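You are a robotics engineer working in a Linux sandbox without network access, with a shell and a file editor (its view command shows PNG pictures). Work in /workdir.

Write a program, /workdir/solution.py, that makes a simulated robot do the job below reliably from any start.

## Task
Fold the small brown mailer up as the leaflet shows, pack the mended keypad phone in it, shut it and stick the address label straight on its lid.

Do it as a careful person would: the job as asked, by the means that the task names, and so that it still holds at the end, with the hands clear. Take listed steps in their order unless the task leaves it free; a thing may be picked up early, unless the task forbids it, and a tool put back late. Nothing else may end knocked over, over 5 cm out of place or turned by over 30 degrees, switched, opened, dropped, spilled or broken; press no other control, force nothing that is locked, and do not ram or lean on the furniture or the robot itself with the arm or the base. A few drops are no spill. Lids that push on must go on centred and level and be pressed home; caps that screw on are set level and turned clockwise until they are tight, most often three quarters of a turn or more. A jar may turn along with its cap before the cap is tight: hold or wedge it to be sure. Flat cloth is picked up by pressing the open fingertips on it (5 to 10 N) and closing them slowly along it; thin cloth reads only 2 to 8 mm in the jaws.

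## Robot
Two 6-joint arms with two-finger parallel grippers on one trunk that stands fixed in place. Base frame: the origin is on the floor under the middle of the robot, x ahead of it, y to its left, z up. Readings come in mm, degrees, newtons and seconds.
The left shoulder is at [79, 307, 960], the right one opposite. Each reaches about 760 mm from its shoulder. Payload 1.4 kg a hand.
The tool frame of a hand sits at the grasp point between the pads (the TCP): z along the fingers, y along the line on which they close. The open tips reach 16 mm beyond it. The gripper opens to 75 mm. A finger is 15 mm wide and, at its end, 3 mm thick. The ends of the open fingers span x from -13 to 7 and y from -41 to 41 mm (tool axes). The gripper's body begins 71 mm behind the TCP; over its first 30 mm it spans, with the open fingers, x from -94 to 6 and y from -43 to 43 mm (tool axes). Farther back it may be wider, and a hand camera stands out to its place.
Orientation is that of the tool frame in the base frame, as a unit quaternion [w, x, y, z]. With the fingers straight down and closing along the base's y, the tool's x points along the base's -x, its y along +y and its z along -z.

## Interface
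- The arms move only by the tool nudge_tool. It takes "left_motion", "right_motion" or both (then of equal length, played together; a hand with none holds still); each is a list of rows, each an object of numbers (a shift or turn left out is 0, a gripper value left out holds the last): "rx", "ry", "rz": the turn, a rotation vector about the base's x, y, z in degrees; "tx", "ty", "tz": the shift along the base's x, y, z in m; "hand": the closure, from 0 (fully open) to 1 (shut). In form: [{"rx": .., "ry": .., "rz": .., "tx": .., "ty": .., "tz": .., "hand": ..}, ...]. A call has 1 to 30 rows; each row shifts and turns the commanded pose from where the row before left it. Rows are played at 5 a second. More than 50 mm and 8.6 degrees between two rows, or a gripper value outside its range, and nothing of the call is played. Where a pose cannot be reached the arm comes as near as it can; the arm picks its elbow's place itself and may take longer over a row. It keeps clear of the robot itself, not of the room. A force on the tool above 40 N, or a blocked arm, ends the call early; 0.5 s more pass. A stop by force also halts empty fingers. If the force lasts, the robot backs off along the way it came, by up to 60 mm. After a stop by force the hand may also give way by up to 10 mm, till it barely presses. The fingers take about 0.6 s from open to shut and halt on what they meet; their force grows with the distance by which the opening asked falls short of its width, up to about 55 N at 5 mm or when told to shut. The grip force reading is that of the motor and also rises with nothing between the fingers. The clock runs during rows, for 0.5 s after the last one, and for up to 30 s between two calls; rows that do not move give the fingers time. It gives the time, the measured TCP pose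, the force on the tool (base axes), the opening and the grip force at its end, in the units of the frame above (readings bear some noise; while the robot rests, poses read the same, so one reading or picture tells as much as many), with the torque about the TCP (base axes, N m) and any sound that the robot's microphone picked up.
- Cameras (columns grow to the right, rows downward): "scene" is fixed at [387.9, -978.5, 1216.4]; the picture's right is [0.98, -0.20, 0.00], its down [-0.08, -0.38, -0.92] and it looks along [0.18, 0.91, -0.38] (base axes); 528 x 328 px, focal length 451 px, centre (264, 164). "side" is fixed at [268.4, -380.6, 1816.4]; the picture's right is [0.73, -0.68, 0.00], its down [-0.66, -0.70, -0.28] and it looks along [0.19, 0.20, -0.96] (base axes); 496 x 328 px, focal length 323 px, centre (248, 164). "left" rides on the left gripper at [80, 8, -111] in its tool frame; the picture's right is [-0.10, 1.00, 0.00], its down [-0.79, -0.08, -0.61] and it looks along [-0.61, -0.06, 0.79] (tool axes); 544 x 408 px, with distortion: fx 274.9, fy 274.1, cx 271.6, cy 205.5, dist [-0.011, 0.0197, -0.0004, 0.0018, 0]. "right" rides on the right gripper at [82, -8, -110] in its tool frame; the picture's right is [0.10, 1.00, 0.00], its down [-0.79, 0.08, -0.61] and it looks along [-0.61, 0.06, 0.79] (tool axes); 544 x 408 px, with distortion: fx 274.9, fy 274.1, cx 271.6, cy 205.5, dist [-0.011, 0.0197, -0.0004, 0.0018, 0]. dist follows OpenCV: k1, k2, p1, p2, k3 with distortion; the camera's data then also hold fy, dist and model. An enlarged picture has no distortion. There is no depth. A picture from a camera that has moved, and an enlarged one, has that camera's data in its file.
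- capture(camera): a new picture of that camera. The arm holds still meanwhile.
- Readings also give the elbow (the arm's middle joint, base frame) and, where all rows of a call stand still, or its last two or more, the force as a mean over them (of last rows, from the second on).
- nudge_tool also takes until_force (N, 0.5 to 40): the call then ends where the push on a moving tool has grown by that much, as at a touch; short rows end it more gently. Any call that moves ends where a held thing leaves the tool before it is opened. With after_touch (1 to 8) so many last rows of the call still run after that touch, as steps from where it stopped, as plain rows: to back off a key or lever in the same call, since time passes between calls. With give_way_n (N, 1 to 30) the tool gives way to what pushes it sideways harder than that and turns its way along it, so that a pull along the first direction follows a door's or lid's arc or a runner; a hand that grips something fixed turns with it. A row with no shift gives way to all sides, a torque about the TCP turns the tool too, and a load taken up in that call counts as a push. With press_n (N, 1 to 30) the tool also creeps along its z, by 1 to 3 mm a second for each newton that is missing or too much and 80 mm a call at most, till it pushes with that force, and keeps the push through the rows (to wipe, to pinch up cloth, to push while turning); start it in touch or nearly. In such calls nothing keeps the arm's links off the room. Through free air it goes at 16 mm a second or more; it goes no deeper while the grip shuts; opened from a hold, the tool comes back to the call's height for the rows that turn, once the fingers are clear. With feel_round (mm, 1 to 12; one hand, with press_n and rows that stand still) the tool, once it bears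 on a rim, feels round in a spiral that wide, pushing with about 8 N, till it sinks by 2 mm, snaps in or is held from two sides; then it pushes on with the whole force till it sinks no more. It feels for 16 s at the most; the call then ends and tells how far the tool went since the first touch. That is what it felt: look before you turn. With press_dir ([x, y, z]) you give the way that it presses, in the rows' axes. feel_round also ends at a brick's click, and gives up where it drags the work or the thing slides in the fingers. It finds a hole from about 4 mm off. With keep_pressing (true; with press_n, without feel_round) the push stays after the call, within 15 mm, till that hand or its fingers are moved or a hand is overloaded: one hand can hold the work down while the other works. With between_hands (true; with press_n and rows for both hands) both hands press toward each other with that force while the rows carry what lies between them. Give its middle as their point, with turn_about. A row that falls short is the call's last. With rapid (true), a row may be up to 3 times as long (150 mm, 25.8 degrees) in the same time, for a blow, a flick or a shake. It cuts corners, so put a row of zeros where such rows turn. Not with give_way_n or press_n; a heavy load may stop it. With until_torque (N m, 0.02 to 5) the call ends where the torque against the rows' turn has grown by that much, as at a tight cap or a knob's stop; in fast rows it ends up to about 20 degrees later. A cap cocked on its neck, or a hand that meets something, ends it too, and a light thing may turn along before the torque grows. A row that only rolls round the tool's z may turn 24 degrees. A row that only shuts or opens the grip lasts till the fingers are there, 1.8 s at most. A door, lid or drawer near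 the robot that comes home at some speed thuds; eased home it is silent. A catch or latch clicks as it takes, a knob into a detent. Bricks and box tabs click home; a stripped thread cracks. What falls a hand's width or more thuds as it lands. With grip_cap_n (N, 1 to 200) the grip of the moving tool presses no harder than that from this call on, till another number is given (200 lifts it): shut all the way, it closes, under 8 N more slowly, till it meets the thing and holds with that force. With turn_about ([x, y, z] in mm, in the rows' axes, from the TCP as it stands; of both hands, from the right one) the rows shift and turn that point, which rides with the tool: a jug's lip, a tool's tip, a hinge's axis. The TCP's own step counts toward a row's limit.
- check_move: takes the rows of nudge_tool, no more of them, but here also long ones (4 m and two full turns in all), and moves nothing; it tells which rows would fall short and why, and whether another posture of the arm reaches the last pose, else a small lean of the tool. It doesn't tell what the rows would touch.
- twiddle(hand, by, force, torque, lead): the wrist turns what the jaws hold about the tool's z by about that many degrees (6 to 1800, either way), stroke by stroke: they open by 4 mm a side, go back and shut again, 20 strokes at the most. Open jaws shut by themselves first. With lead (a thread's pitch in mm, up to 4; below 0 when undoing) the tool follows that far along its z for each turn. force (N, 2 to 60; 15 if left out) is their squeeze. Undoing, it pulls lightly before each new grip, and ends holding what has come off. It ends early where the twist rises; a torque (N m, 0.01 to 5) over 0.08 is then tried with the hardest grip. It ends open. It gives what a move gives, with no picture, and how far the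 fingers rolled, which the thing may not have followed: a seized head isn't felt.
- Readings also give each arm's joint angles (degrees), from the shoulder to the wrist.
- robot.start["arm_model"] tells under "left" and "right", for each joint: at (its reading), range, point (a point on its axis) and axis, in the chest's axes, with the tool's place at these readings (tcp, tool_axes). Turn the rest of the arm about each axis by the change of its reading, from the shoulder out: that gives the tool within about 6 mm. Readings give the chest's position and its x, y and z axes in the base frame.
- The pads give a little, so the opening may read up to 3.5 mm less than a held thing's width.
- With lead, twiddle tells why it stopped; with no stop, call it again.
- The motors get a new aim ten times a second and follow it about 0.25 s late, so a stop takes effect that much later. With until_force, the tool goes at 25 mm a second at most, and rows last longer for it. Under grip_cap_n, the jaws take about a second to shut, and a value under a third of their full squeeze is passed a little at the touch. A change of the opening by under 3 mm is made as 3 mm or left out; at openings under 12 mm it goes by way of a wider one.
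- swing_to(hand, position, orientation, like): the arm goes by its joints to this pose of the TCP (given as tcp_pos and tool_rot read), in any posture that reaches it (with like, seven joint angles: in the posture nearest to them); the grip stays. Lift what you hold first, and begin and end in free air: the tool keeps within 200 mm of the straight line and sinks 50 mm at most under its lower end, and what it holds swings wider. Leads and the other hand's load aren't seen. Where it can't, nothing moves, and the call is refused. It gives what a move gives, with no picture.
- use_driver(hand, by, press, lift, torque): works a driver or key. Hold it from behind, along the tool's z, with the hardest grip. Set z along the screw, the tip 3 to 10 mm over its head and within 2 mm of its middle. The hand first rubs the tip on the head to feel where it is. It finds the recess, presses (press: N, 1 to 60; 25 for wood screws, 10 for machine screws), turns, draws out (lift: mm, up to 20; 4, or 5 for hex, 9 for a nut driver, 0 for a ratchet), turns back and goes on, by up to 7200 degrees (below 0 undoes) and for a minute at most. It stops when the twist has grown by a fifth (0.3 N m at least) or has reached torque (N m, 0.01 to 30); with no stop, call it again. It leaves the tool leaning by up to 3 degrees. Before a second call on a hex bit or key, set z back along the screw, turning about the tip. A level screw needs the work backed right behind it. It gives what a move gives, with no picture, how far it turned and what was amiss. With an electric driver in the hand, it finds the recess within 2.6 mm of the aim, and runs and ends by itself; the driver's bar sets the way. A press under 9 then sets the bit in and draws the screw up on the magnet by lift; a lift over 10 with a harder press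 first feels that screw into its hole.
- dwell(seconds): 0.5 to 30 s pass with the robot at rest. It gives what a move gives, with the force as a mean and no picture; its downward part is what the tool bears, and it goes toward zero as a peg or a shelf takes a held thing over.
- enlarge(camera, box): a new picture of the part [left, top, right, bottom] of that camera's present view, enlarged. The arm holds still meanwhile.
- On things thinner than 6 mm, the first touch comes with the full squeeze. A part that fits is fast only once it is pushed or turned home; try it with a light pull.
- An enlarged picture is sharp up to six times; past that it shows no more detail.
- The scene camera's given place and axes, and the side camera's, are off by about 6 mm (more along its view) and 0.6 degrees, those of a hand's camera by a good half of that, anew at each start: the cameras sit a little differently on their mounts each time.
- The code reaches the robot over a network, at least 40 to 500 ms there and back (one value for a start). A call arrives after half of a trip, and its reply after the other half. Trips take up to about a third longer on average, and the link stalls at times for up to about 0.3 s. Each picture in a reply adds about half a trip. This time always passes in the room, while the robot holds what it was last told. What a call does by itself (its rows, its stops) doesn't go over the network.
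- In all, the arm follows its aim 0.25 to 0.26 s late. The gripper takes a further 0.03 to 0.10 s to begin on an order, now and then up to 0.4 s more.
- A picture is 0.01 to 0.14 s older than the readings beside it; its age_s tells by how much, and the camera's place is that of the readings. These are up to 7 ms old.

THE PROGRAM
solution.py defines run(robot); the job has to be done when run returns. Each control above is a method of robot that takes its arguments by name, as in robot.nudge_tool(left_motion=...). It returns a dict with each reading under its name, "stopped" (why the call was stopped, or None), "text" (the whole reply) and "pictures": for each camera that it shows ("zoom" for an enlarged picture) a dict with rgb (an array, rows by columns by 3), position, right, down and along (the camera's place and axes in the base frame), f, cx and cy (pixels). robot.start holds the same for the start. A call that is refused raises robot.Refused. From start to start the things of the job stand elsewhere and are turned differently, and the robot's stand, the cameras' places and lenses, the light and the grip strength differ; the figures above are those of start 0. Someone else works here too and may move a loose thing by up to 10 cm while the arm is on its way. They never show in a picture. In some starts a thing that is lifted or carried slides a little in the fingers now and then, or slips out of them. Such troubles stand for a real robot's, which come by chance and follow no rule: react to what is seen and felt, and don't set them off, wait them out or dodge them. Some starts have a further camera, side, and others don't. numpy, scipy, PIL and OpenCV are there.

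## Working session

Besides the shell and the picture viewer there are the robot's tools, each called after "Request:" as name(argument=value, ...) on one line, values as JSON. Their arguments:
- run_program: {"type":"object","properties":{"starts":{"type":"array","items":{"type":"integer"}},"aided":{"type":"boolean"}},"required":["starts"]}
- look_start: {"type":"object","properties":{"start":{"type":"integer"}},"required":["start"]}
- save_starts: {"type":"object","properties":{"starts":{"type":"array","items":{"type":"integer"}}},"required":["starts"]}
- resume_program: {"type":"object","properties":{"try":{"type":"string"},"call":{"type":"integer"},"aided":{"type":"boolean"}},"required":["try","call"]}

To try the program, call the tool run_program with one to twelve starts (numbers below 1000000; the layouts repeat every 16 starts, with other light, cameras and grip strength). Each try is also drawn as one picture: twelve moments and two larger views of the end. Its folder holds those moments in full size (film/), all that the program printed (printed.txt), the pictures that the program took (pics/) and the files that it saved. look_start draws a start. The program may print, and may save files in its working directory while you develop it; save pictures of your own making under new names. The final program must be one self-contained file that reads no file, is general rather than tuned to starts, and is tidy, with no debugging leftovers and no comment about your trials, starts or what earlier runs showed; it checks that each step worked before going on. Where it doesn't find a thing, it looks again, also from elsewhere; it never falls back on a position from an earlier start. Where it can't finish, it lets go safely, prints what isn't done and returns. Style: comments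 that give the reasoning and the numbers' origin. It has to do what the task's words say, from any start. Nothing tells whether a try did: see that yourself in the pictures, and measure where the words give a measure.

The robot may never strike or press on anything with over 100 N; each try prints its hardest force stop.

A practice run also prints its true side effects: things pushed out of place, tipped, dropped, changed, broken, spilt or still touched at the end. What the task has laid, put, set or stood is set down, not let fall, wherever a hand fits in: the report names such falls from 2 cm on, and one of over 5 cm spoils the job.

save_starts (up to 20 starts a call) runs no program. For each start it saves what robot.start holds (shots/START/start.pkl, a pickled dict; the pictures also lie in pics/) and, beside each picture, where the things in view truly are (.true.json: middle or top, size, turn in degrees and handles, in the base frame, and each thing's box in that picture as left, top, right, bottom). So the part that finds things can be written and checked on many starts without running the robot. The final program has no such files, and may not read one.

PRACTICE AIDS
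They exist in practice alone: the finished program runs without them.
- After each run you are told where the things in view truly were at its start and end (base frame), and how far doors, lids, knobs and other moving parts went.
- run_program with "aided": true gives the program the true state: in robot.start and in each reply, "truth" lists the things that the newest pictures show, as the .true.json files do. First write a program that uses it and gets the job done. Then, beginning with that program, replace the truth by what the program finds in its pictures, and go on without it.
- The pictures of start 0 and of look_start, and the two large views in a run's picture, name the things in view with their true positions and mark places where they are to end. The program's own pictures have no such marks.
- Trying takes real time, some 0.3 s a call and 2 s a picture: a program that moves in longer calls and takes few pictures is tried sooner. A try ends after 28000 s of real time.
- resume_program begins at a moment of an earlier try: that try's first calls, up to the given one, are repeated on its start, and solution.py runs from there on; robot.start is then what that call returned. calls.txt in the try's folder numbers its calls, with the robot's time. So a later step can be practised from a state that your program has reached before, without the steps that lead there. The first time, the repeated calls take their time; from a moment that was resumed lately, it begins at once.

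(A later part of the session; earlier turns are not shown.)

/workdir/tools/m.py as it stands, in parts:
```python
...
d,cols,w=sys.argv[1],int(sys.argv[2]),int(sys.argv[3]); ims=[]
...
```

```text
truly, at the start (base frame, mm): small brown mailer middle [429.0, 66.0, 741.0], turned -172.0 degrees; mended keypad phone middle [463.0, 316.0, 748.0], turned 137.0 degrees; small brown mailer inside top [430.0, 62.0, 743.0], turned -172.0 degrees; address label middle [558.0, -243.0, 815.0], turned -70.0 degrees; small brown mailer tuck flap middle [460.0, -159.0, 741.0], turned to 0.0 degrees (shut 90.0, open 0.0); small brown mailer right lid wing middle [352.0, -102.0, 741.0], turned to 0.0 degrees (shut 90.0, open 0.0); label feeder middle [594.0, -230.0, 777.0], turned -70.0 degrees
truly, at the end (base frame, mm): small brown mailer middle [411.0, -30.0, 741.0], turned -92.0 degrees; mended keypad phone middle [407.0, -18.0, 751.0], turned 90.0 degrees; small brown mailer inside top [415.0, -30.0, 743.0], turned -92.0 degrees; address label middle [413.0, -50.0, 789.0], turned -92.0 degrees; small brown mailer right wall top middle [408.0, -120.0, 790.0], turned to 81.5 degrees (shut 90.0, open 0.0); small brown mailer right front ear middle [378.0, -119.0, 764.0], turned to 89.5 degrees (shut 90.0, open 0.0); small brown mailer right outer wall middle [408.0, -124.0, 766.0], turned to 89.5 degrees (shut 90.0, open 0.0); small brown mailer right inner wall middle [409.0, -116.0, 767.0], turned to 97.6 degrees (shut 90.0, open 0.0); small brown mailer right lid wing middle [409.0, -112.0, 770.0], turned to 88.7 degrees (shut 90.0, open 0.0); small brown mailer right back ear middle [439.0, -121.0, 764.0], turned to 89.5 degrees (shut 90.0, open 0.0); small brown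 mailer left wall top middle [414.0, 60.0, 790.0], turned to 78.6 degrees (shut 90.0, open 0.0); small brown mailer left front ear middle [383.0, 61.0, 764.0], turned to 89.5 degrees (shut 90.0, open 0.0); small brown mailer left outer wall middle [414.0, 63.0, 766.0], turned to 89.5 degrees (shut 90.0, open 0.0); small brown mailer left inner wall middle [414.0, 56.0, 767.0], turned to 100.4 degrees (shut 90.0, open 0.0); small brown mailer left lid wing middle [414.0, 52.0, 770.0], turned to 88.7 degrees (shut 90.0, open 0.0); small brown mailer left back ear middle [444.0, 59.0, 764.0], turned to 89.5 degrees (shut 90.0, open 0.0)
truly, parts that move: small brown mailer tuck flap turns from 90 (shut) to 0 (open) degrees: 0 at the start, -8.2 to 131.3 on the way, 88.1 at the end; small brown mailer right lid wing turns from 90 (shut) to 0 (open) degrees: 0 at the start, -4.2 to 145.1 on the way, 88.7 at the end; small brown mailer right front ear turns from 90 (shut) to 0 (open) degrees: -0 at the start, -11.2 to 143 on the way, 89.5 at the end; small brown mailer front wall turns from 90 (shut) to 0 (open) degrees: 0 at the start, -0.1 to 139.9 on the way, 89.3 at the end; small brown mailer right outer wall turns from 90 (shut) to 0 (open) degrees: -0 at the start, -0.1 to 90.8 on the way, 89.5 at the end; small brown mailer right wall top turns from 90 (shut) to 0 (open) degrees: -0 at the start, -0.1 to 98.6 on the way, 81.5 at the end; small brown mailer right inner wall turns from 90 (shut) to 0 (open) degrees: -0 at the start, -0 to 101.4 on the way, 97.6 at the end; small brown mailer right back ear turns from 90 (shut) to 0 (open) degrees: 0 at the start, -0.8 to 142.5 on the way, 89.5 at the end
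Looking again: stopped in row 2 (right hand): the force on the tool passed its limit at 40 N
Done.

start 4812: the program ran to its end; ended at 1333 s after 549 calls; force stops 0; side effects: none; picture: runs/092_start4812/film.png
truly, at the start (base frame, mm): small brown mailer middle [448.0, 25.0, 741.0], turned -177.0 degrees; mended keypad phone middle [474.0, 295.0, 748.0], turned 178.0 degrees; small brown mailer inside top [448.0, 21.0, 743.0], turned -177.0 degrees; address label middle [604.0, -274.0, 815.0], turned -76.0 degrees; small brown mailer right front ear middle [332.0, 96.0, 741.0], turned to -0.0 degrees (shut 90.0, open 0.0); small brown mailer front wall middle [445.0, 102.0, 741.0], turned to 0.0 degrees (shut 90.0, open 0.0); small brown mailer right outer wall middle [331.0, 20.0, 741.0], turned to -0.0 degrees (shut 90.0, open 0.0); small brown mailer right wall top middle [304.0, 18.0, 741.0], turned to -0.0 degrees (shut 90.0, open 0.0); small brown mailer right inner wall middle [277.0, 17.0, 741.0], turned to -0.0 degrees (shut 90.0, open 0.0); small brown mailer left front ear middle [558.0, 106.0, 741.0], turned to -0.0 degrees (shut 90.0, open 0.0); small brown mailer right back ear middle [339.0, -57.0, 741.0], turned to 0.0 degrees (shut 90.0, open 0.0); small brown mailer back wall middle [452.0, -53.0, 741.0], turned to -0.0 degrees (shut 90.0, open 0.0); small brown mailer left outer wall middle [566.0, 30.0, 741.0], turned to -0.0 degrees (shut 90.0, open 0.0); small brown mailer left wall top middle [593.0, 31.0, 741.0], turned to 0.0 degrees (shut 90.0, open 0.0); small brown mailer left inner wall middle [620.0, 32.0, 741.0], turned to 0.0 degrees (shut 90.0, open 0.0); small brown mailer left back ear middle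 [565.0, -47.0, 741.0], turned to 0.0 degrees (shut 90.0, open 0.0)
truly, at the end (base frame, mm): small brown mailer middle [396.0, -10.0, 741.0], turned -95.0 degrees; small brown mailer inside top [400.0, -10.0, 743.0], turned -95.0 degrees; address label middle [396.0, -28.0, 789.0], turned -96.0 degrees; small brown mailer right wall top middle [388.0, -100.0, 790.0], turned to 79.3 degrees (shut 90.0, open 0.0); small brown mailer right front ear middle [357.0, -97.0, 765.0], turned to 89.5 degrees (shut 90.0, open 0.0); small brown mailer right outer wall middle [387.0, -103.0, 766.0], turned to 89.5 degrees (shut 90.0, open 0.0); small brown mailer left wall top middle [404.0, 80.0, 790.0], turned to 79.8 degrees (shut 90.0, open 0.0); small brown mailer right inner wall middle [388.0, -96.0, 767.0], turned to 99.7 degrees (shut 90.0, open 0.0); small brown mailer right lid wing middle [388.0, -92.0, 770.0], turned to 88.7 degrees (shut 90.0, open 0.0); small brown mailer left front ear middle [373.0, 83.0, 765.0], turned to 89.5 degrees (shut 90.0, open 0.0); small brown mailer right back ear middle [418.0, -102.0, 764.0], turned to 89.5 degrees (shut 90.0, open 0.0); small brown mailer left outer wall middle [404.0, 83.0, 766.0], turned to 89.5 degrees (shut 90.0, open 0.0); small brown mailer left inner wall middle [403.0, 76.0, 767.0], turned to 99.3 degrees (shut 90.0, open 0.0); small brown mailer left lid wing middle [403.0, 72.0, 770.0], turned to 88.7 degrees (shut 90.0, open 0.0); small brown mailer left back ear middle [434.0, 77.0, 764.0], turned to 89.5 degrees (shut 90.0, open 0.0); small brown mailer lid middle [396.0, -10.0, 787.0], turned to 91.1 degrees (shut 90.0, open 0.0)
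truly, parts that move: small brown mailer right front ear turns from 90 (shut) to 0 (open) degrees: -0 at the start, -7.2 to 146 on the way, 89.5 at the end; small brown mailer front wall turns from 90 (shut) to 0 (open) degrees: 0 at the start, -0.1 to 138 on the way, 89.1 at the end; small brown mailer right outer wall turns from 90 (shut) to 0 (open) degrees: -0 at the start, -0.1 to 90.7 on the way, 89.5 at the end; small brown mailer right wall top turns from 90 (shut) to 0 (open) degrees: -0 at the start, -1.3 to 81 on the way, 79.3 at the end; small brown mailer right inner wall turns from 90 (shut) to 0 (open) degrees: -0 at the start, -0.1 to 130.5 on the way, 99.7 at the end; small brown mailer left front ear turns from 90 (shut) to 0 (open) degrees: -0 at the start, -7.2 to 147.3 on the way, 89.5 at the end; small brown mailer right back ear turns from 90 (shut) to 0 (open) degrees: 0 at the start, -0.1 to 140.2 on the way, 89.5 at the end; small brown mailer back wall turns from 90 (shut) to 0 (open) degrees: -0 at the start, -0 to 128.9 on the way, 91.4 at the end
Done.

start 4813: the program ran to its end; ended at 1433 s after 610 calls; force stops 0; side effects: none; picture: runs/092_start4813/film.png
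truly, at the start (base frame, mm): small brown mailer middle [326.0, -14.0, 741.0], turned -102.0 degrees; mended keypad phone middle [455.0, 284.0, 748.0], turned 11.0 degrees; small brown mailer inside top [329.0, -15.0, 743.0], turned -102.0 degrees; address label middle [474.0, -252.0, 815.0], turned -106.0 degrees; small brown mailer right inner wall middle [290.0, -182.0, 741.0], turned to 0.0 degrees (shut 90.0, open 0.0); label feeder middle [510.0, -262.0, 777.0], turned -106.0 degrees; small brown mailer right wall top middle [296.0, -156.0, 741.0], turned to 0.0 degrees (shut 90.0, open 0.0); small brown mailer right outer wall middle [301.0, -129.0, 741.0], turned to 0.0 degrees (shut 90.0, open 0.0); small brown mailer right back ear middle [377.0, -141.0, 741.0], turned to 0.0 degrees (shut 90.0, open 0.0); small brown mailer right front ear middle [227.0, -109.0, 741.0], turned to -0.0 degrees (shut 90.0, open 0.0); small brown mailer left inner wall middle [361.0, 154.0, 741.0], turned to 0.0 degrees (shut 90.0, open 0.0); small brown mailer right lid wing middle [458.0, -143.0, 741.0], turned to 0.0 degrees (shut 90.0, open 0.0); small brown mailer left wall top middle [355.0, 128.0, 741.0], turned to 0.0 degrees (shut 90.0, open 0.0)
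truly, at the end (base frame, mm): small brown mailer middle [416.0, 66.0, 741.0], turned -81.0 degrees; mended keypad phone middle [412.0, 68.0, 751.0], turned -82.0 degrees; small brown mailer inside top [420.0, 66.0, 743.0], turned -81.0 degrees; address label middle [419.0, 49.0, 789.0], turned -82.0 degrees; label feeder middle [510.0, -262.0, 777.0], turned -106.0 degrees; small brown mailer left wall top middle [402.0, 155.0, 790.0], turned to 77.1 degrees (shut 90.0, open 0.0); small brown mailer left front ear middle [371.0, 150.0, 765.0], turned to 89.5 degrees (shut 90.0, open 0.0); small brown mailer left outer wall middle [401.0, 158.0, 766.0], turned to 89.6 degrees (shut 90.0, open 0.0); small brown mailer left inner wall middle [403.0, 151.0, 767.0], turned to 101.9 degrees (shut 90.0, open 0.0); small brown mailer left lid wing middle [403.0, 147.0, 770.0], turned to 88.7 degrees (shut 90.0, open 0.0); small brown mailer left back ear middle [432.0, 160.0, 764.0], turned to 89.5 degrees (shut 90.0, open 0.0); small brown mailer right wall top middle [430.0, -23.0, 790.0], turned to 82.8 degrees (shut 90.0, open 0.0); small brown mailer right front ear middle [399.0, -28.0, 765.0], turned to 89.5 degrees (shut 90.0, open 0.0); small brown mailer right outer wall middle [431.0, -27.0, 766.0], turned to 89.4 degrees (shut 90.0, open 0.0); small brown mailer right inner wall middle [429.0, -20.0, 767.0], turned to 96.3 degrees (shut 90.0, open 0.0); small brown mailer right lid wing middle [429.0, -16.0, 770.0], turned to 88.7 degrees (shut 90.0, open 0.0)
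truly, parts that move: small brown mailer right inner wall turns from 90 (shut) to 0 (open) degrees: 0 at the start, -0.1 to 103.2 on the way, 96.3 at the end; small brown mailer right wall top turns from 90 (shut) to 0 (open) degrees: 0 at the start, -0.2 to 95.4 on the way, 82.8 at the end; small brown mailer right outer wall turns from 90 (shut) to 0 (open) degrees: 0 at the start, -0.1 to 90.6 on the way, 89.4 at the end; small brown mailer right back ear turns from 90 (shut) to 0 (open) degrees: 0 at the start, 0 to 145.8 on the way, 89.5 at the end; small brown mailer right front ear turns from 90 (shut) to 0 (open) degrees: -0 at the start, -11.7 to 144.9 on the way, 89.5 at the end; small brown mailer left inner wall turns from 90 (shut) to 0 (open) degrees: 0 at the start, 0 to 128.8 on the way, 101.9 at the end; small brown mailer right lid wing turns from 90 (shut) to 0 (open) degrees: 0 at the start, -2.6 to 145.5 on the way, 88.7 at the end; small brown mailer left wall top turns from 90 (shut) to 0 (open) degrees: 0 at the start, -0.1 to 79.7 on the way, 77.1 at the end
Looking again: the phone is not in the hand
Done.

start 4814: the program ran to its end; ended at 1336 s after 620 calls; force stops 0; side effects: none; picture: runs/092_start4814/film.png
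truly, at the start (base frame, mm): small brown mailer middle [373.0, -74.0, 741.0], turned -81.0 degrees; mended keypad phone middle [382.0, 185.0, 748.0], turned -24.0 degrees; small brown mailer inside top [377.0, -73.0, 743.0], turned -81.0 degrees; address label middle [375.0, -426.0, 815.0], turned -77.0 degrees; small brown mailer left front ear middle [279.0, 25.0, 741.0], turned to -0.0 degrees (shut 90.0, open 0.0); small brown mailer left wall top middle [350.0, 69.0, 741.0], turned to 0.0 degrees (shut 90.0, open 0.0); small brown mailer left outer wall middle [354.0, 42.0, 741.0], turned to -0.0 degrees (shut 90.0, open 0.0); small brown mailer left inner wall middle [345.0, 95.0, 741.0], turned to 0.0 degrees (shut 90.0, open 0.0); small brown mailer front wall middle [297.0, -87.0, 741.0], turned to 0.0 degrees (shut 90.0, open 0.0); small brown mailer left back ear middle [430.0, 50.0, 741.0], turned to 0.0 degrees (shut 90.0, open 0.0); label feeder middle [412.0, -417.0, 777.0], turned -77.0 degrees; small brown mailer back wall middle [451.0, -61.0, 741.0], turned to -0.0 degrees (shut 90.0, open 0.0); small brown mailer left lid wing middle [511.0, 49.0, 741.0], turned to 0.0 degrees (shut 90.0, open 0.0); small brown mailer right front ear middle [316.0, -198.0, 741.0], turned to -0.0 degrees (shut 90.0, open 0.0); small brown mailer right outer wall middle [393.0, -190.0, 741.0], turned to -0.0 degrees (shut 90.0, open 0.0); small brown mailer lid middle [526.0, -49.0, 741.0], turned to -0.0 degrees (shut 90.0, open 0.0)
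truly, at the end (base frame, mm): small brown mailer middle [412.0, 2.0, 741.0], turned -86.0 degrees; small brown mailer inside top [416.0, 2.0, 743.0], turned -86.0 degrees; address label middle [415.0, -17.0, 789.0], turned -86.0 degrees; label feeder middle [412.0, -417.0, 777.0], turned -77.0 degrees; small brown mailer left wall top middle [405.0, 92.0, 790.0], turned to 78.1 degrees (shut 90.0, open 0.0); small brown mailer left front ear middle [374.0, 89.0, 765.0], turned to 89.5 degrees (shut 90.0, open 0.0); small brown mailer left outer wall middle [405.0, 95.0, 766.0], turned to 89.5 degrees (shut 90.0, open 0.0); small brown mailer left inner wall middle [405.0, 88.0, 767.0], turned to 100.9 degrees (shut 90.0, open 0.0); small brown mailer right wall top middle [419.0, -88.0, 790.0], turned to 84.4 degrees (shut 90.0, open 0.0); small brown mailer left lid wing middle [405.0, 84.0, 770.0], turned to 88.7 degrees (shut 90.0, open 0.0); small brown mailer right front ear middle [388.0, -90.0, 765.0], turned to 89.4 degrees (shut 90.0, open 0.0); small brown mailer left back ear middle [435.0, 94.0, 764.0], turned to 89.5 degrees (shut 90.0, open 0.0); small brown mailer right outer wall middle [419.0, -91.0, 766.0], turned to 89.4 degrees (shut 90.0, open 0.0); small brown mailer right inner wall middle [419.0, -84.0, 767.0], turned to 94.7 degrees (shut 90.0, open 0.0); small brown mailer right lid wing middle [418.0, -80.0, 770.0], turned to 88.7 degrees (shut 90.0, open 0.0); small brown mailer right back ear middle [449.0, -86.0, 764.0], turned to 89.5 degrees (shut 90.0, open 0.0)
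truly, parts that move: small brown mailer left front ear turns from 90 (shut) to 0 (open) degrees: -0 at the start, -16.7 to 145.5 on the way, 89.5 at the end; small brown mailer left wall top turns from 90 (shut) to 0 (open) degrees: 0 at the start, 0 to 79.8 on the way, 78.1 at the end; small brown mailer left outer wall turns from 90 (shut) to 0 (open) degrees: -0 at the start, -0.1 to 90.6 on the way, 89.5 at the end; small brown mailer left inner wall turns from 90 (shut) to 0 (open) degrees: 0 at the start, 0 to 126.6 on the way, 100.9 at the end; small brown mailer front wall turns from 90 (shut) to 0 (open) degrees: 0 at the start, -0.1 to 142.1 on the way, 89.2 at the end; small brown mailer left back ear turns from 90 (shut) to 0 (open) degrees: 0 at the start, -0.1 to 144.3 on the way, 89.5 at the end; small brown mailer back wall turns from 90 (shut) to 0 (open) degrees: -0 at the start, -0.1 to 131.6 on the way, 91.3 at the end; small brown mailer left lid wing turns from 90 (shut) to 0 (open) degrees: 0 at the start, -17 to 145.3 on the way, 88.7 at the end
Done.
```

View /workdir/runs/092_start4812/film.png

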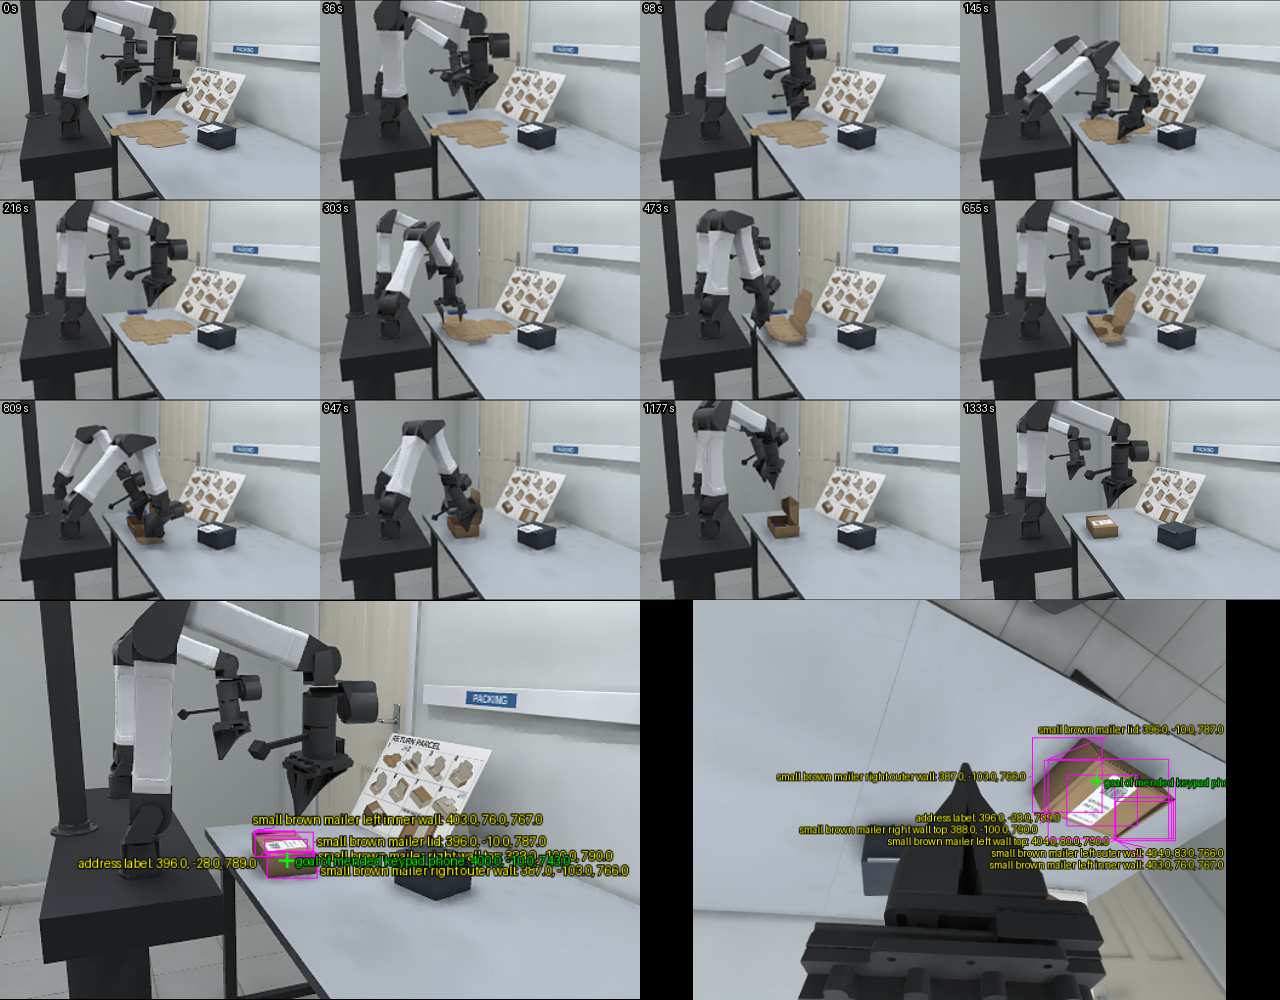

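View /workdir/runs/092_start4814/film.png

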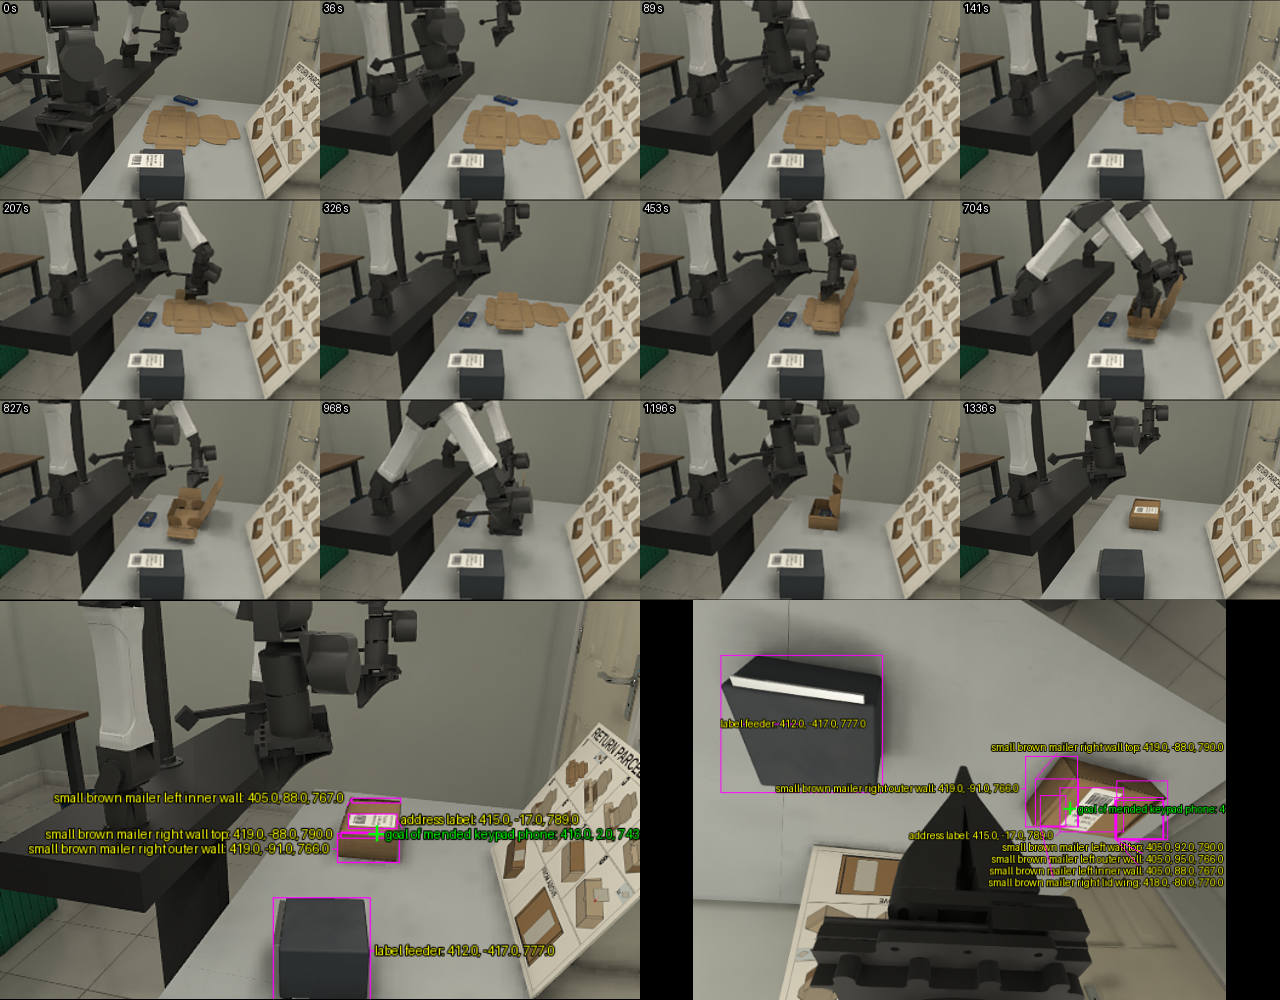

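View /workdir/runs/092_start4813/film.png

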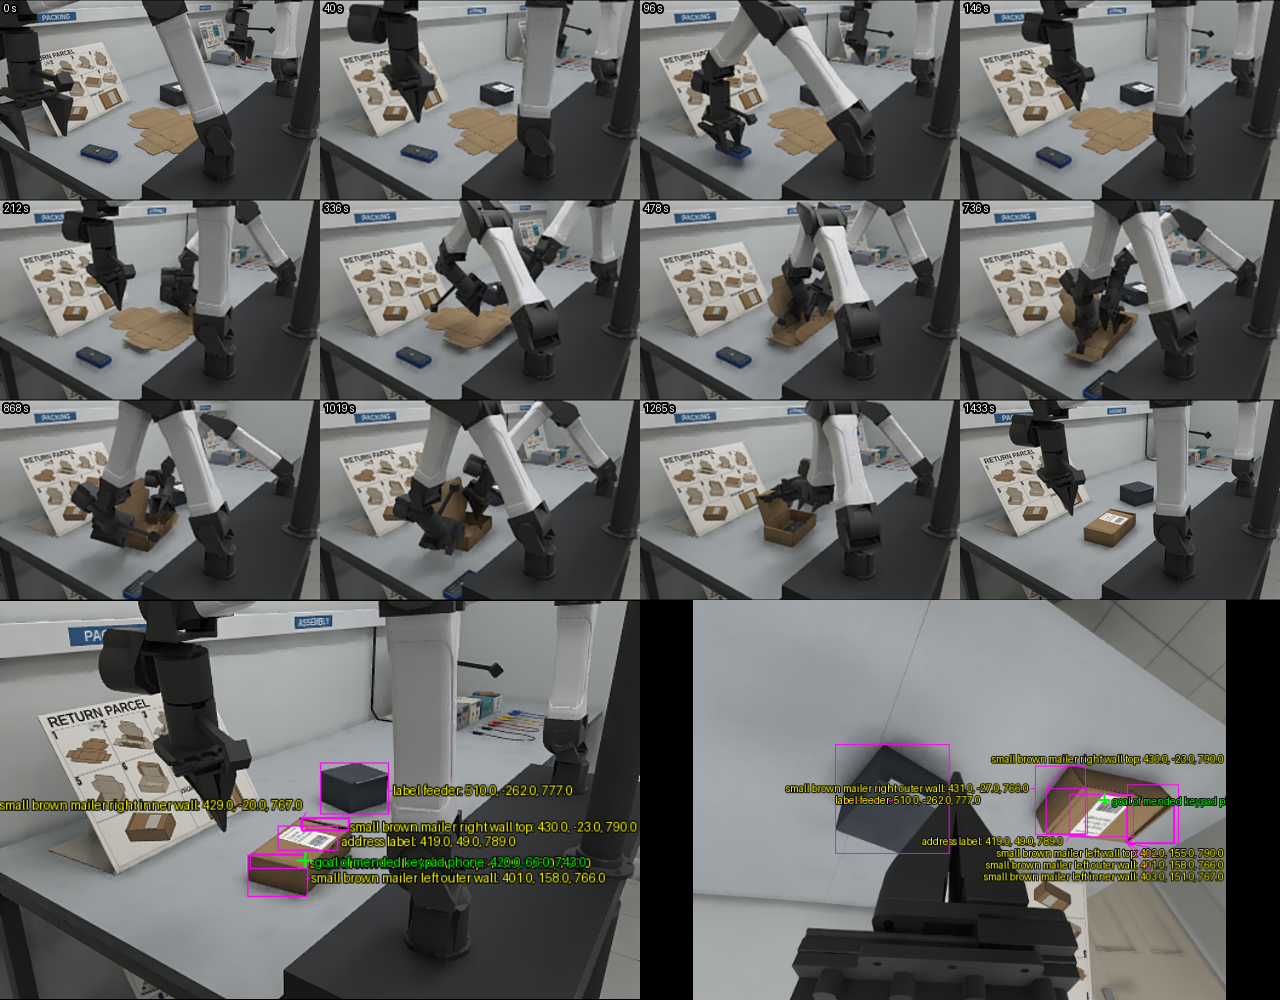

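```bash
cd /workdir && cp solution.py /tmp/final_v4.py && ls runs/092_start4813 && ls runs/092_start4813/pics | wc -l && cat runs/092_start48*/printed.txt
```

```text
calls.txt
film
film.png
pics
printed.txt
solution.py
206
Looking again: stopped in row 3 (left hand): the force on the tool passed its limit at 40 N
Done.
Done.
Done.
Done.
Done.
Done.
Looking again: the right arm does not reach
Looking again: stopped in row 6 (right hand): the force on the tool passed its limit at 40 N
Done.
Done.
Looking again: stopped in row 2 (right hand): the force on the tool passed its limit at 40 N
Done.
Done.
Looking again: the phone is not in the hand
Done.
Done.
```

```bash
cd /workdir && for s in 4812 4814 4813; do echo == $s; ls runs/092_start$s/pics | grep png | tail -32 | tr '\n' ' '; echo; done; head -5 runs/092_start4813/calls.txt | cut -c1-200; cat tools/m.py
```

```text
== 4812
297_left.png 298_right.png 314_left.png 315_right.png 333_left.png 334_right.png 357_left.png 358_right.png 404_left.png 405_right.png 417_left.png 418_right.png 441_left.png 442_right.png 479_left.png 480_right.png 483_left.png 493_left.png 495_left.png 496_right.png 512_left.png 513_right.png 529_left.png 530_right.png 546_left.png 547_right.png 575_left.png 576_right.png 579_right.png 585_left.png 606_left.png 607_right.png 
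== 4814
346_left.png 347_right.png 364_left.png 365_right.png 382_left.png 383_right.png 400_left.png 401_right.png 424_left.png 425_right.png 484_left.png 485_right.png 508_left.png 509_right.png 546_left.png 547_right.png 550_left.png 560_left.png 562_left.png 563_right.png 579_left.png 580_right.png 596_left.png 597_right.png 612_left.png 613_right.png 644_left.png 645_right.png 648_right.png 656_left.png 678_left.png 679_right.png 
== 4813
364_left.png 365_right.png 381_left.png 382_right.png 405_left.png 406_right.png 444_left.png 445_right.png 474_left.png 475_right.png 516_left.png 517_right.png 520_left.png 529_left.png 531_left.png 532_right.png 542_left.png 543_right.png 559_left.png 560_right.png 569_left.png 570_right.png 586_left.png 587_right.png 603_left.png 604_right.png 637_left.png 638_right.png 641_right.png 647_left.png 668_left.png 669_right.png 
1 0.8 s swing_to
2 1.8 s swing_to
3 5.1 s nudge_tool
4 5.3 s capture
5 5.7 s capture
"""m.py run_dir cols width names…: montage into view/a.png"""
import sys,cv2,numpy as np,glob
d,cols,w=sys.argv[1],int(sys.argv[2]),int(sys.argv[3]); ims=[]
for n in sys.argv[4:]:
    f=glob.glob(f'/workdir/runs/{d}/pics/{n}*.png')[0]; i=cv2.imread(f); i=cv2.resize(i,(w,int(w*i.shape[0]/i.shape[1])),interpolation=cv2.INTER_AREA); cv2.putText(i,n,(3,14),0,.5,(0,0,255),1); ims.append(i)
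h=max(i.shape[0] for i in ims); W=np.zeros((h*((len(ims)+cols-1)//cols),w*cols,3),np.uint8)
for k,i in enumerate(ims): W[k//cols*h:k//cols*h+i.shape[0],k%cols*w:k%cols*w+w]=i
cv2.imwrite('/workdir/view/a.png',W)
```

```bash
cd /workdir && grep -n "not in the hand" -B45 -A25 solution.py | cut -c1-170
```

```text
1958-            roll = place(turned("XZ", x[..., 1], 0), vector(0, 0, PHONE[1] / 2 * sin(np.abs(x[..., 1]))), np.zeros(3))
1959-            way_round = place(turned("XZ", 0, 180 * (x[..., 2] > 0)), (0, 0, 0), np.zeros(3))
1960-            return self.phone @ way_round @ grip, target @ roll @ grip
1961-
1962-        def make(x):
1963-            return inv(self.M) @ np.stack([shift(T, EZ * up) for T in ends(x) for up in (70, 35, 0)], 1)
1964-
1965-        try:
1966-            take, put = ends(self.best(arm, make, [5, most_roll / 2, 0], [33, most_roll / 2, 1], [OPEN] * 3 + [60] * 3)[1])
1967-        finally:
1968-            self.blocks = blocks
1969-        yield
1970-        self.travel(arm, shift(take, 70 * EZ), OPEN, cap=200, rest=2)
1971-        seen = find_phone([self.picture(arm)])
1972-        x, y, yaw = (np.inf, 0, 0) if seen is None else xy_yaw(inv(self.phone) @ seen)
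1973-        if np.hypot(x, y) > 15 or abs(sin(yaw)) > sin(12):
1974-            raise Failed("the phone is not where it was")
1975-        take = self.phone @ level(x, y, wrap(2 * yaw) / 2, 0) @ inv(self.phone) @ take
1976-        self.blocks = self.all_but("phone")
1977-        self.via(arm, [shift(take, 30 * EZ), take], step=12, free=True)
1978-        self.stay(arm, 6, 0, cap=20)
1979-        self.check_phone(arm)
1980-        self.via(arm, [shift(take, high * EZ)], step=20)
1981-        self.check_phone(arm)
1982-        arm.cargo = apply(inv(put) @ target, edge_samples(rectangle(*PHONE[:2]), 20)[0])
1983-        try:
1984-            self.travel(arm, shift(put, high * EZ + aside), free=False)
1985-        except Failed:  # back to where it came from, rather than let it fall
1986-            put, target = take, self.phone
1987-            self.travel(arm, shift(put, high * EZ), free=False)
1988-        finally:
1989-            arm.cargo = None
1990-        self.check_phone(arm)
1991-        self.via(arm, [shift(put, high * EZ), shift(put, 8 * EZ)], step=12)
1992-        self.via(arm, [put], step=3)
1993-        self.stay(arm, 3, 62)
1994-        self.via(arm, [shift(put, 70 * EZ)], step=20, rest=2)
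1995-        seen = find_phone([self.picture(arm)], target[2, 3])
1996-        if seen is None:
1997-            raise Failed("the phone is not where it was put")
1998-        self.note_phone(seen)
1999-
2000-    @staticmethod
2001-    def check_phone(arm):
2002-        if abs(arm.width - PHONE[1]) > 7:
2003:            raise Failed("the phone is not in the hand")
2004-
2005-    def pack(self):
2006-        """The hand comes in from the front: along the lid, it could catch an edge and drag the box away."""
2007-        return self.carry_phone(self.M @ pose(None, (0, -2, 0)), 12, 75, -30 * self.M[:3, 1])
2008-
2009-    def twist(self, name, side, last, rest, grip, like, span, also=lambda u: {}):
2010-        """Clamps a flap of the lid and turns the wrist about its crease, so that the lid itself bears no load.
2011-
2012-        grip(x) is the point to clamp; x[0] slants the fingers in the flap's plane.
2013-        """
2014-        arm, bent = self.arms[side], self.angles[name]
2015-
2016-        def key(u, x):
2017-            creases = {name: u, **also(u)}
2018-            turn = turned("ZX", -side * x[..., 0], 0) @ axes(-EY, side * EX)
2019-            T = frames(self.state(**creases))[name] @ place(turn, vector(*grip(x), -CARD / 2))
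2020-            return Touch(T, T[..., :3, 2], creases)
2021-
2022-        plan = Plan(self, arm, key, [(bent, 55), (bent, 0)], np.linspace(bent, last, 7), [(rest, 0), (rest, 55)], like, span,
2023-                    [name], wide=38)
2024-        hold = (self.plan_rail if self.latched(-side) else self.plan_floor)(self.arms[-side], plan.space)
2025-        yield
2026-        self.approach(plan)
2027-        self.hold(hold)
2028-        self.enter(plan)
--
2171-        if seen is None or np.linalg.norm(seen[:3, 3] - self.label[:3, 3]) > 20:
2172-            raise Failed("the label is not where it was")
2173-        self.via(arm, [seen @ label_grip(x, *key) for key in ((36, 18), (16, 6), (0, 0))], step=7, free=True)
2174-        self.exact(arm)
2175-        self.stay(arm, 8, 0)
2176-        self.peeled = x
2177-        self.via(arm, [seen @ label_grip(x, *key) for key in ((0, 25), (-5, 45), (-10, 70), (-10, 100))], step=4)
2178-        self.blocks = self.all_but("label")
2179-
2180-    def lay(self, arm, x, press):
2181-        """Sets the label's far end on the lid, lowers the rest, and lets go while the other hand presses on it."""
2182-        ahead, slope = rot(EZ, x[1]) @ EY, 90 - x[0] + DROOP
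2183-
2184-        def sloping(angle, up=0):  # the label, tipped about its far edge
2185-            return shift(self.M @ LABEL_PLACE @ about(EY * LABEL[1] / 2, -EX, angle), EZ * up)
2186-
2187-        held = inv(label_grip(x)) @ about(LABEL_GRIP, np.cross(EZ, ahead), slope)
2188-        self.travel(arm, sloping(slope, 35) @ inv(held), 0)
2189-        held = self.label_in_hand(arm, held)
2190-        T = sloping(slope, 2) @ inv(held)
2191-        grip = apply(inv(held), TIP)
2192-        self.via(arm, [shift(T, 5 * EZ)], free=True)
2193-        self.exact(arm)
2194-        path = [place(T[:3, :3], apply(sloping(angle, 2), grip)) for angle in np.linspace(slope, 6, 4)]
2195-        self.via(arm, path, step=4)
2196-        self.hold(press)
2197-        back = self.M[:3, :3] @ -ahead
2198-        self.stay(arm, 3, 14)
2199-        self.via(arm, [shift(path[-1], 30 * back)], step=3, rest=0)
2200-        self.via(arm, [shift(path[-1], 45 * back + 45 * EZ)], step=12, rest=0)
2201-        self.unhold(press.arm)
2202-        self.travel(arm, self.parking(arm.side), 0, rest=0)
2203-
2204-    def label_in_hand(self, arm, held):
2205-        """The label's pose in the tool's frame, as the other hand sees it."""
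2206-        helper, L = self.arms[-arm.side], arm.pose() @ held
2207-
2208-        def make(x):
2209-            return L @ pose(from_rotvec(x[3:] * RAD), x[:3])
2210-
2211-        for like in ([15, 95, 230], [30, 70, 260]):
2212-            self.travel(helper, self.viewpoint(helper, L[:3, 3], like, self.standing(arm)), 0, rest=2)
2213-            x, share = fit_label([self.picture(helper)], make, np.zeros(6), [5, 5, 3, 4, 2, 6], (16, 10, 6, 4, 3))
2214-            if share > 0.5:
2215-                return inv(arm.pose()) @ make(x)
2216:        raise Failed("the label is not in the hand")
2217-
2218-    def label_on_lid(self, views):
2219-        """How far the label lies off its place (X, Y and yaw), or None if the lid does not show it."""
2220-        lid = self.M @ frames(self.angles)["lid"] @ inv(frames({"back": 90, "lid": 90})["lid"]) @ LABEL_PLACE
2221-        x, share = fit_label(views, lambda x: lid @ level(*x), np.zeros(4), [10, 10, 10, 2], (16, 10, 6, 4, 3))
2222-        white = [view.sample(view.warmth, view.project(apply(lid @ level(*x), lifted(rectangle(40, 70))))) < 0.2 for view in views]
2223-        return x[:3] if share > 0.3 and np.mean(white) > 0.7 else None
2224-
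2225-    def dab(self):
2226-        """Presses the label on all over, from the end that stuck first. Wiping would drag the light parcel along."""
2227-        arm = self.arms[-self.label_hand().side]
2228-
2229-        def make(x):
2230-            return LABEL_PLACE @ place(hand_turn(arm.side, vector(0, x[:, :1], 0)), [(0, 36, 0), (0, -37, 0)])
2231-
2232-        ends = self.best(arm, make, [10], [20], 46, touch=["lid"])[0]
2233-        yield
2234-        self.travel(arm, self.M @ shift(ends[0], 40 * EZ), 16, cap=20, rest=0)
2235-        self.via(arm, [self.M @ shift(ends[0], 12 * EZ)], step=14, free=True)
2236-        spots = np.linspace(*ends, 5)
2237-        for opening, row in ((16, spots), (46, spots[::-1])):
2238-            self.work(arm, [shift(T, up * EZ) for T in row for up in (12, 5, 1, 0, 0, 0, 12)], opening,
2239-                      [-force * EZ for T in row for force in (0, 0, 3, 7, 7, 7, 0)], rest=0)
2240-        self.dabbed = True
2241-        self.unhold(arm)
```

```bash
cd /workdir && python3 tools/m.py 092_start4812 4 400 479_left 493_left 529_left 607_right && cp view/a.png view/b1.png && python3 tools/m.py 092_start4814 4 400 546_left 560_left 596_left 679_right && cp view/a.png view/b2.png && python3 tools/m.py 092_start4813 4 400 516_left 520_left 529_left 531_left 542_left 543_right 559_left 569_left && cp view/a.png view/b3.png && python3 -c "
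import cv2,numpy as np
cv2.imwrite('view/a.png',np.vstack([cv2.imread('view/b%d.png'%i) for i in (1,2,3)]))"; sed -n '440,520p' runs/092_start4813/calls.txt | tr '\n' ';' | cut -c1-2500
```

```text
440 1003.1 s nudge_tool;441 1004.5 s nudge_tool;442 1005.6 s nudge_tool;443 1006.7 s nudge_tool;444 1007.9 s nudge_tool;445 1010.4 s nudge_tool;446 1012.1 s nudge_tool;447 1013.2 s nudge_tool;448 1014.3 s nudge_tool;449 1015.4 s nudge_tool;450 1017.0 s nudge_tool;451 1018.9 s nudge_tool;452 1021.0 s nudge_tool;453 1022.3 s nudge_tool;454 1024.0 s nudge_tool;455 1025.1 s nudge_tool;456 1026.5 s nudge_tool;457 1028.0 s nudge_tool;458 1030.0 s nudge_tool;459 1035.4 s nudge_tool;460 1036.3 s swing_to;461 1037.2 s swing_to;462 1037.5 s capture;463 1037.8 s capture;464 1042.1 s nudge_tool;465 1046.7 s nudge_tool;466 1047.0 s capture;467 1049.5 s nudge_tool;468 1051.8 s nudge_tool;469 1053.7 s nudge_tool;470 1059.2 s nudge_tool;471 1062.3 s nudge_tool;472 1063.8 s nudge_tool;473 1065.3 s nudge_tool;474 1067.2 s nudge_tool;475 1067.4 s capture;476 1070.6 s nudge_tool;477 1070.8 s capture;478 1071.2 s capture;479 1074.7 s nudge_tool;480 1078.6 s nudge_tool;481 1080.5 s nudge_tool;482 1082.8 s nudge_tool;483 1087.5 s nudge_tool;484 1088.8 s nudge_tool;485 1090.5 s nudge_tool;486 1093.5 s nudge_tool;487 1093.7 s capture;488 1094.1 s capture;489 1099.0 s nudge_tool;490 1104.4 s nudge_tool;491 1108.8 s nudge_tool;492 1110.3 s nudge_tool;493 1112.0 s nudge_tool;494 1114.2 s nudge_tool;495 1116.6 s nudge_tool;496 1121.7 s nudge_tool;497 1137.5 s dwell;498 1140.0 s nudge_tool;499 1141.3 s nudge_tool;500 1143.4 s nudge_tool;501 1145.4 s nudge_tool;502 1150.9 s nudge_tool;503 1151.2 s capture;504 1151.5 s capture;505 1156.4 s nudge_tool;506 1161.2 s nudge_tool;507 1163.1 s nudge_tool;508 1165.2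 s nudge_tool;509 1170.0 s nudge_tool;510 1171.3 s nudge_tool;511 1173.0 s nudge_tool;512 1176.0 s nudge_tool;513 1176.2 s capture;514 1176.6 s capture;515 1182.1 s nudge_tool;516 1186.6 s nudge_tool;517 1191.0 s nudge_tool;518 1192.5 s nudge_tool;519 1194.2 s nudge_tool;520 1196.5 s nudge_tool;
```

View /workdir/view/a.png

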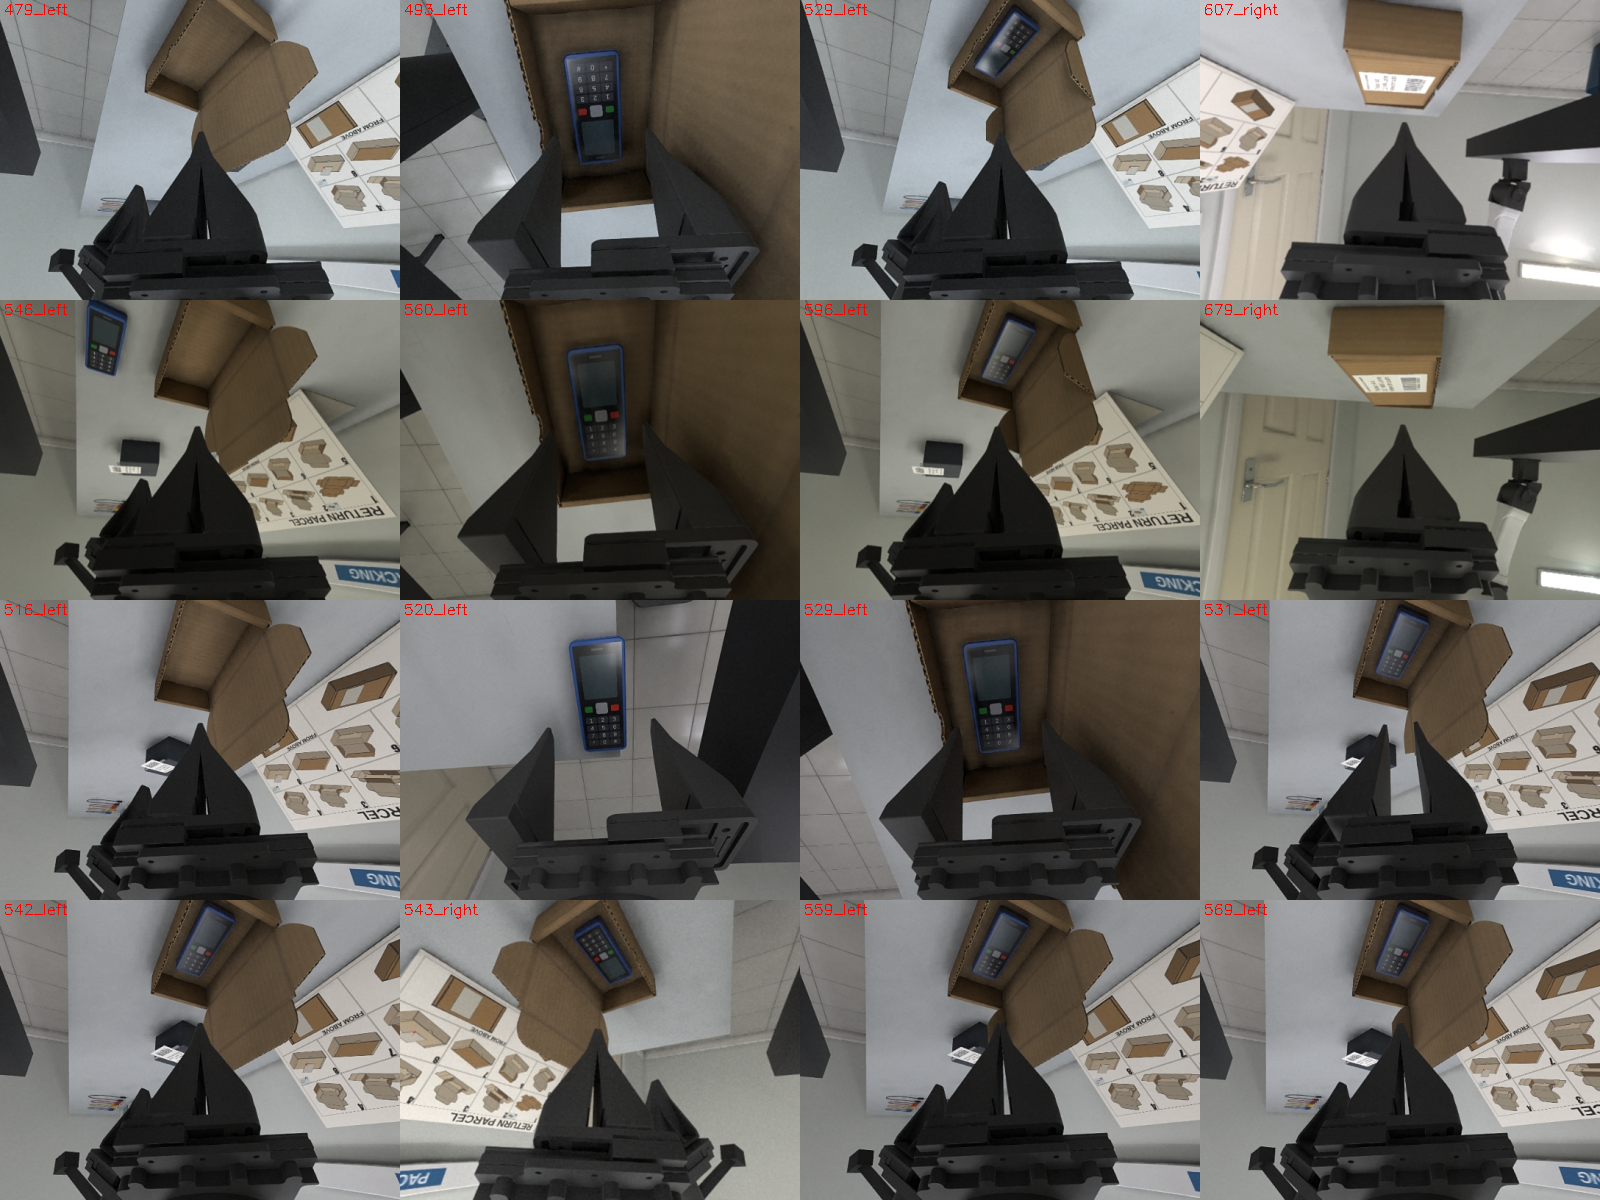

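```bash
cd /workdir && grep -v nudge runs/092_start4813/calls.txt | awk '$2>60 && $2<760' | tr '\n' ';' | sed 's/ s capture//g' | cut -c1-3000; echo; ls runs/092_start4813/pics | grep png | head -75 | tr '\n' ' '; echo; grep -n "def clear_phone\|def move_phone\|def carry_phone\|def note_phone\|def set_aside\|carry_phone(" solution.py
```

```text
36 61.2;38 65.3;40 70.1;41 70.5;43 73.0;44 73.3;46 77.6;47 78.0;50 88.6;59 103.1;61 106.7;62 107.0;75 138.4;76 138.8;83 158.1 s dwell;87 165.6;88 166.0;95 185.4 s dwell;99 192.0;100 192.3;107 212.3 s dwell;111 218.7;112 219.1;119 238.4 s dwell;123 245.5;124 245.9;131 267.1 s dwell;135 274.0;136 274.3;143 295.4 s dwell;147 301.7;148 302.1;164 340.5;165 340.9;182 386.9;183 387.2;196 425.7 s dwell;200 436.5;201 436.9;219 478.3 s dwell;223 486.3;224 486.7;227 505.6;234 518.8;235 519.2;237 529.6;238 529.9;240 532.4;241 532.8;244 547.0;253 563.3;255 569.5;256 569.8;265 604.6;266 605.0;278 642.4 s dwell;282 650.0;283 650.4;295 688.8 s dwell;299 697.1;300 697.5;312 735.6 s dwell;316 743.4;317 743.8;

000_left.png 000_right.png 000_scene.png 000_side.png 005_left.png 006_right.png 008_left.png 009_right.png 013_left.png 016_left.png 018_left.png 021_left.png 023_left.png 026_left.png 028_left.png 032_right.png 035_right.png 037_right.png 040_right.png 042_right.png 045_right.png 047_right.png 050_left.png 051_right.png 053_left.png 054_right.png 057_left.png 058_right.png 062_left.png 074_left.png 076_left.png 077_right.png 094_left.png 095_right.png 109_left.png 110_right.png 123_left.png 124_right.png 137_left.png 138_right.png 151_left.png 152_right.png 165_left.png 166_right.png 179_left.png 180_right.png 198_left.png 199_right.png 218_left.png 219_right.png 238_left.png 239_right.png 263_left.png 264_right.png 268_left.png 275_left.png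 276_right.png 278_left.png 279_right.png 282_left.png 283_right.png 286_left.png 296_left.png 298_left.png 299_right.png 309_left.png 310_right.png 327_left.png 328_right.png 346_left.png 347_right.png 364_left.png 365_right.png 381_left.png 382_right.png 
1344:    def note_phone(self, phone):
1952:    def carry_phone(self, target, most_roll=0, high=30, aside=(0, 0, 0)):
2007:        return self.carry_phone(self.M @ pose(None, (0, -2, 0)), 12, 75, -30 * self.M[:3, 1])
2421:                if self.rate(lambda: self.carry_phone(spot)) < 6 and unhandy(spot) < 8:
2428:        return far and self.rate(lambda: self.carry_phone(phone), phone=phone) > 12
2536:                list(self.carry_phone(spot))
```

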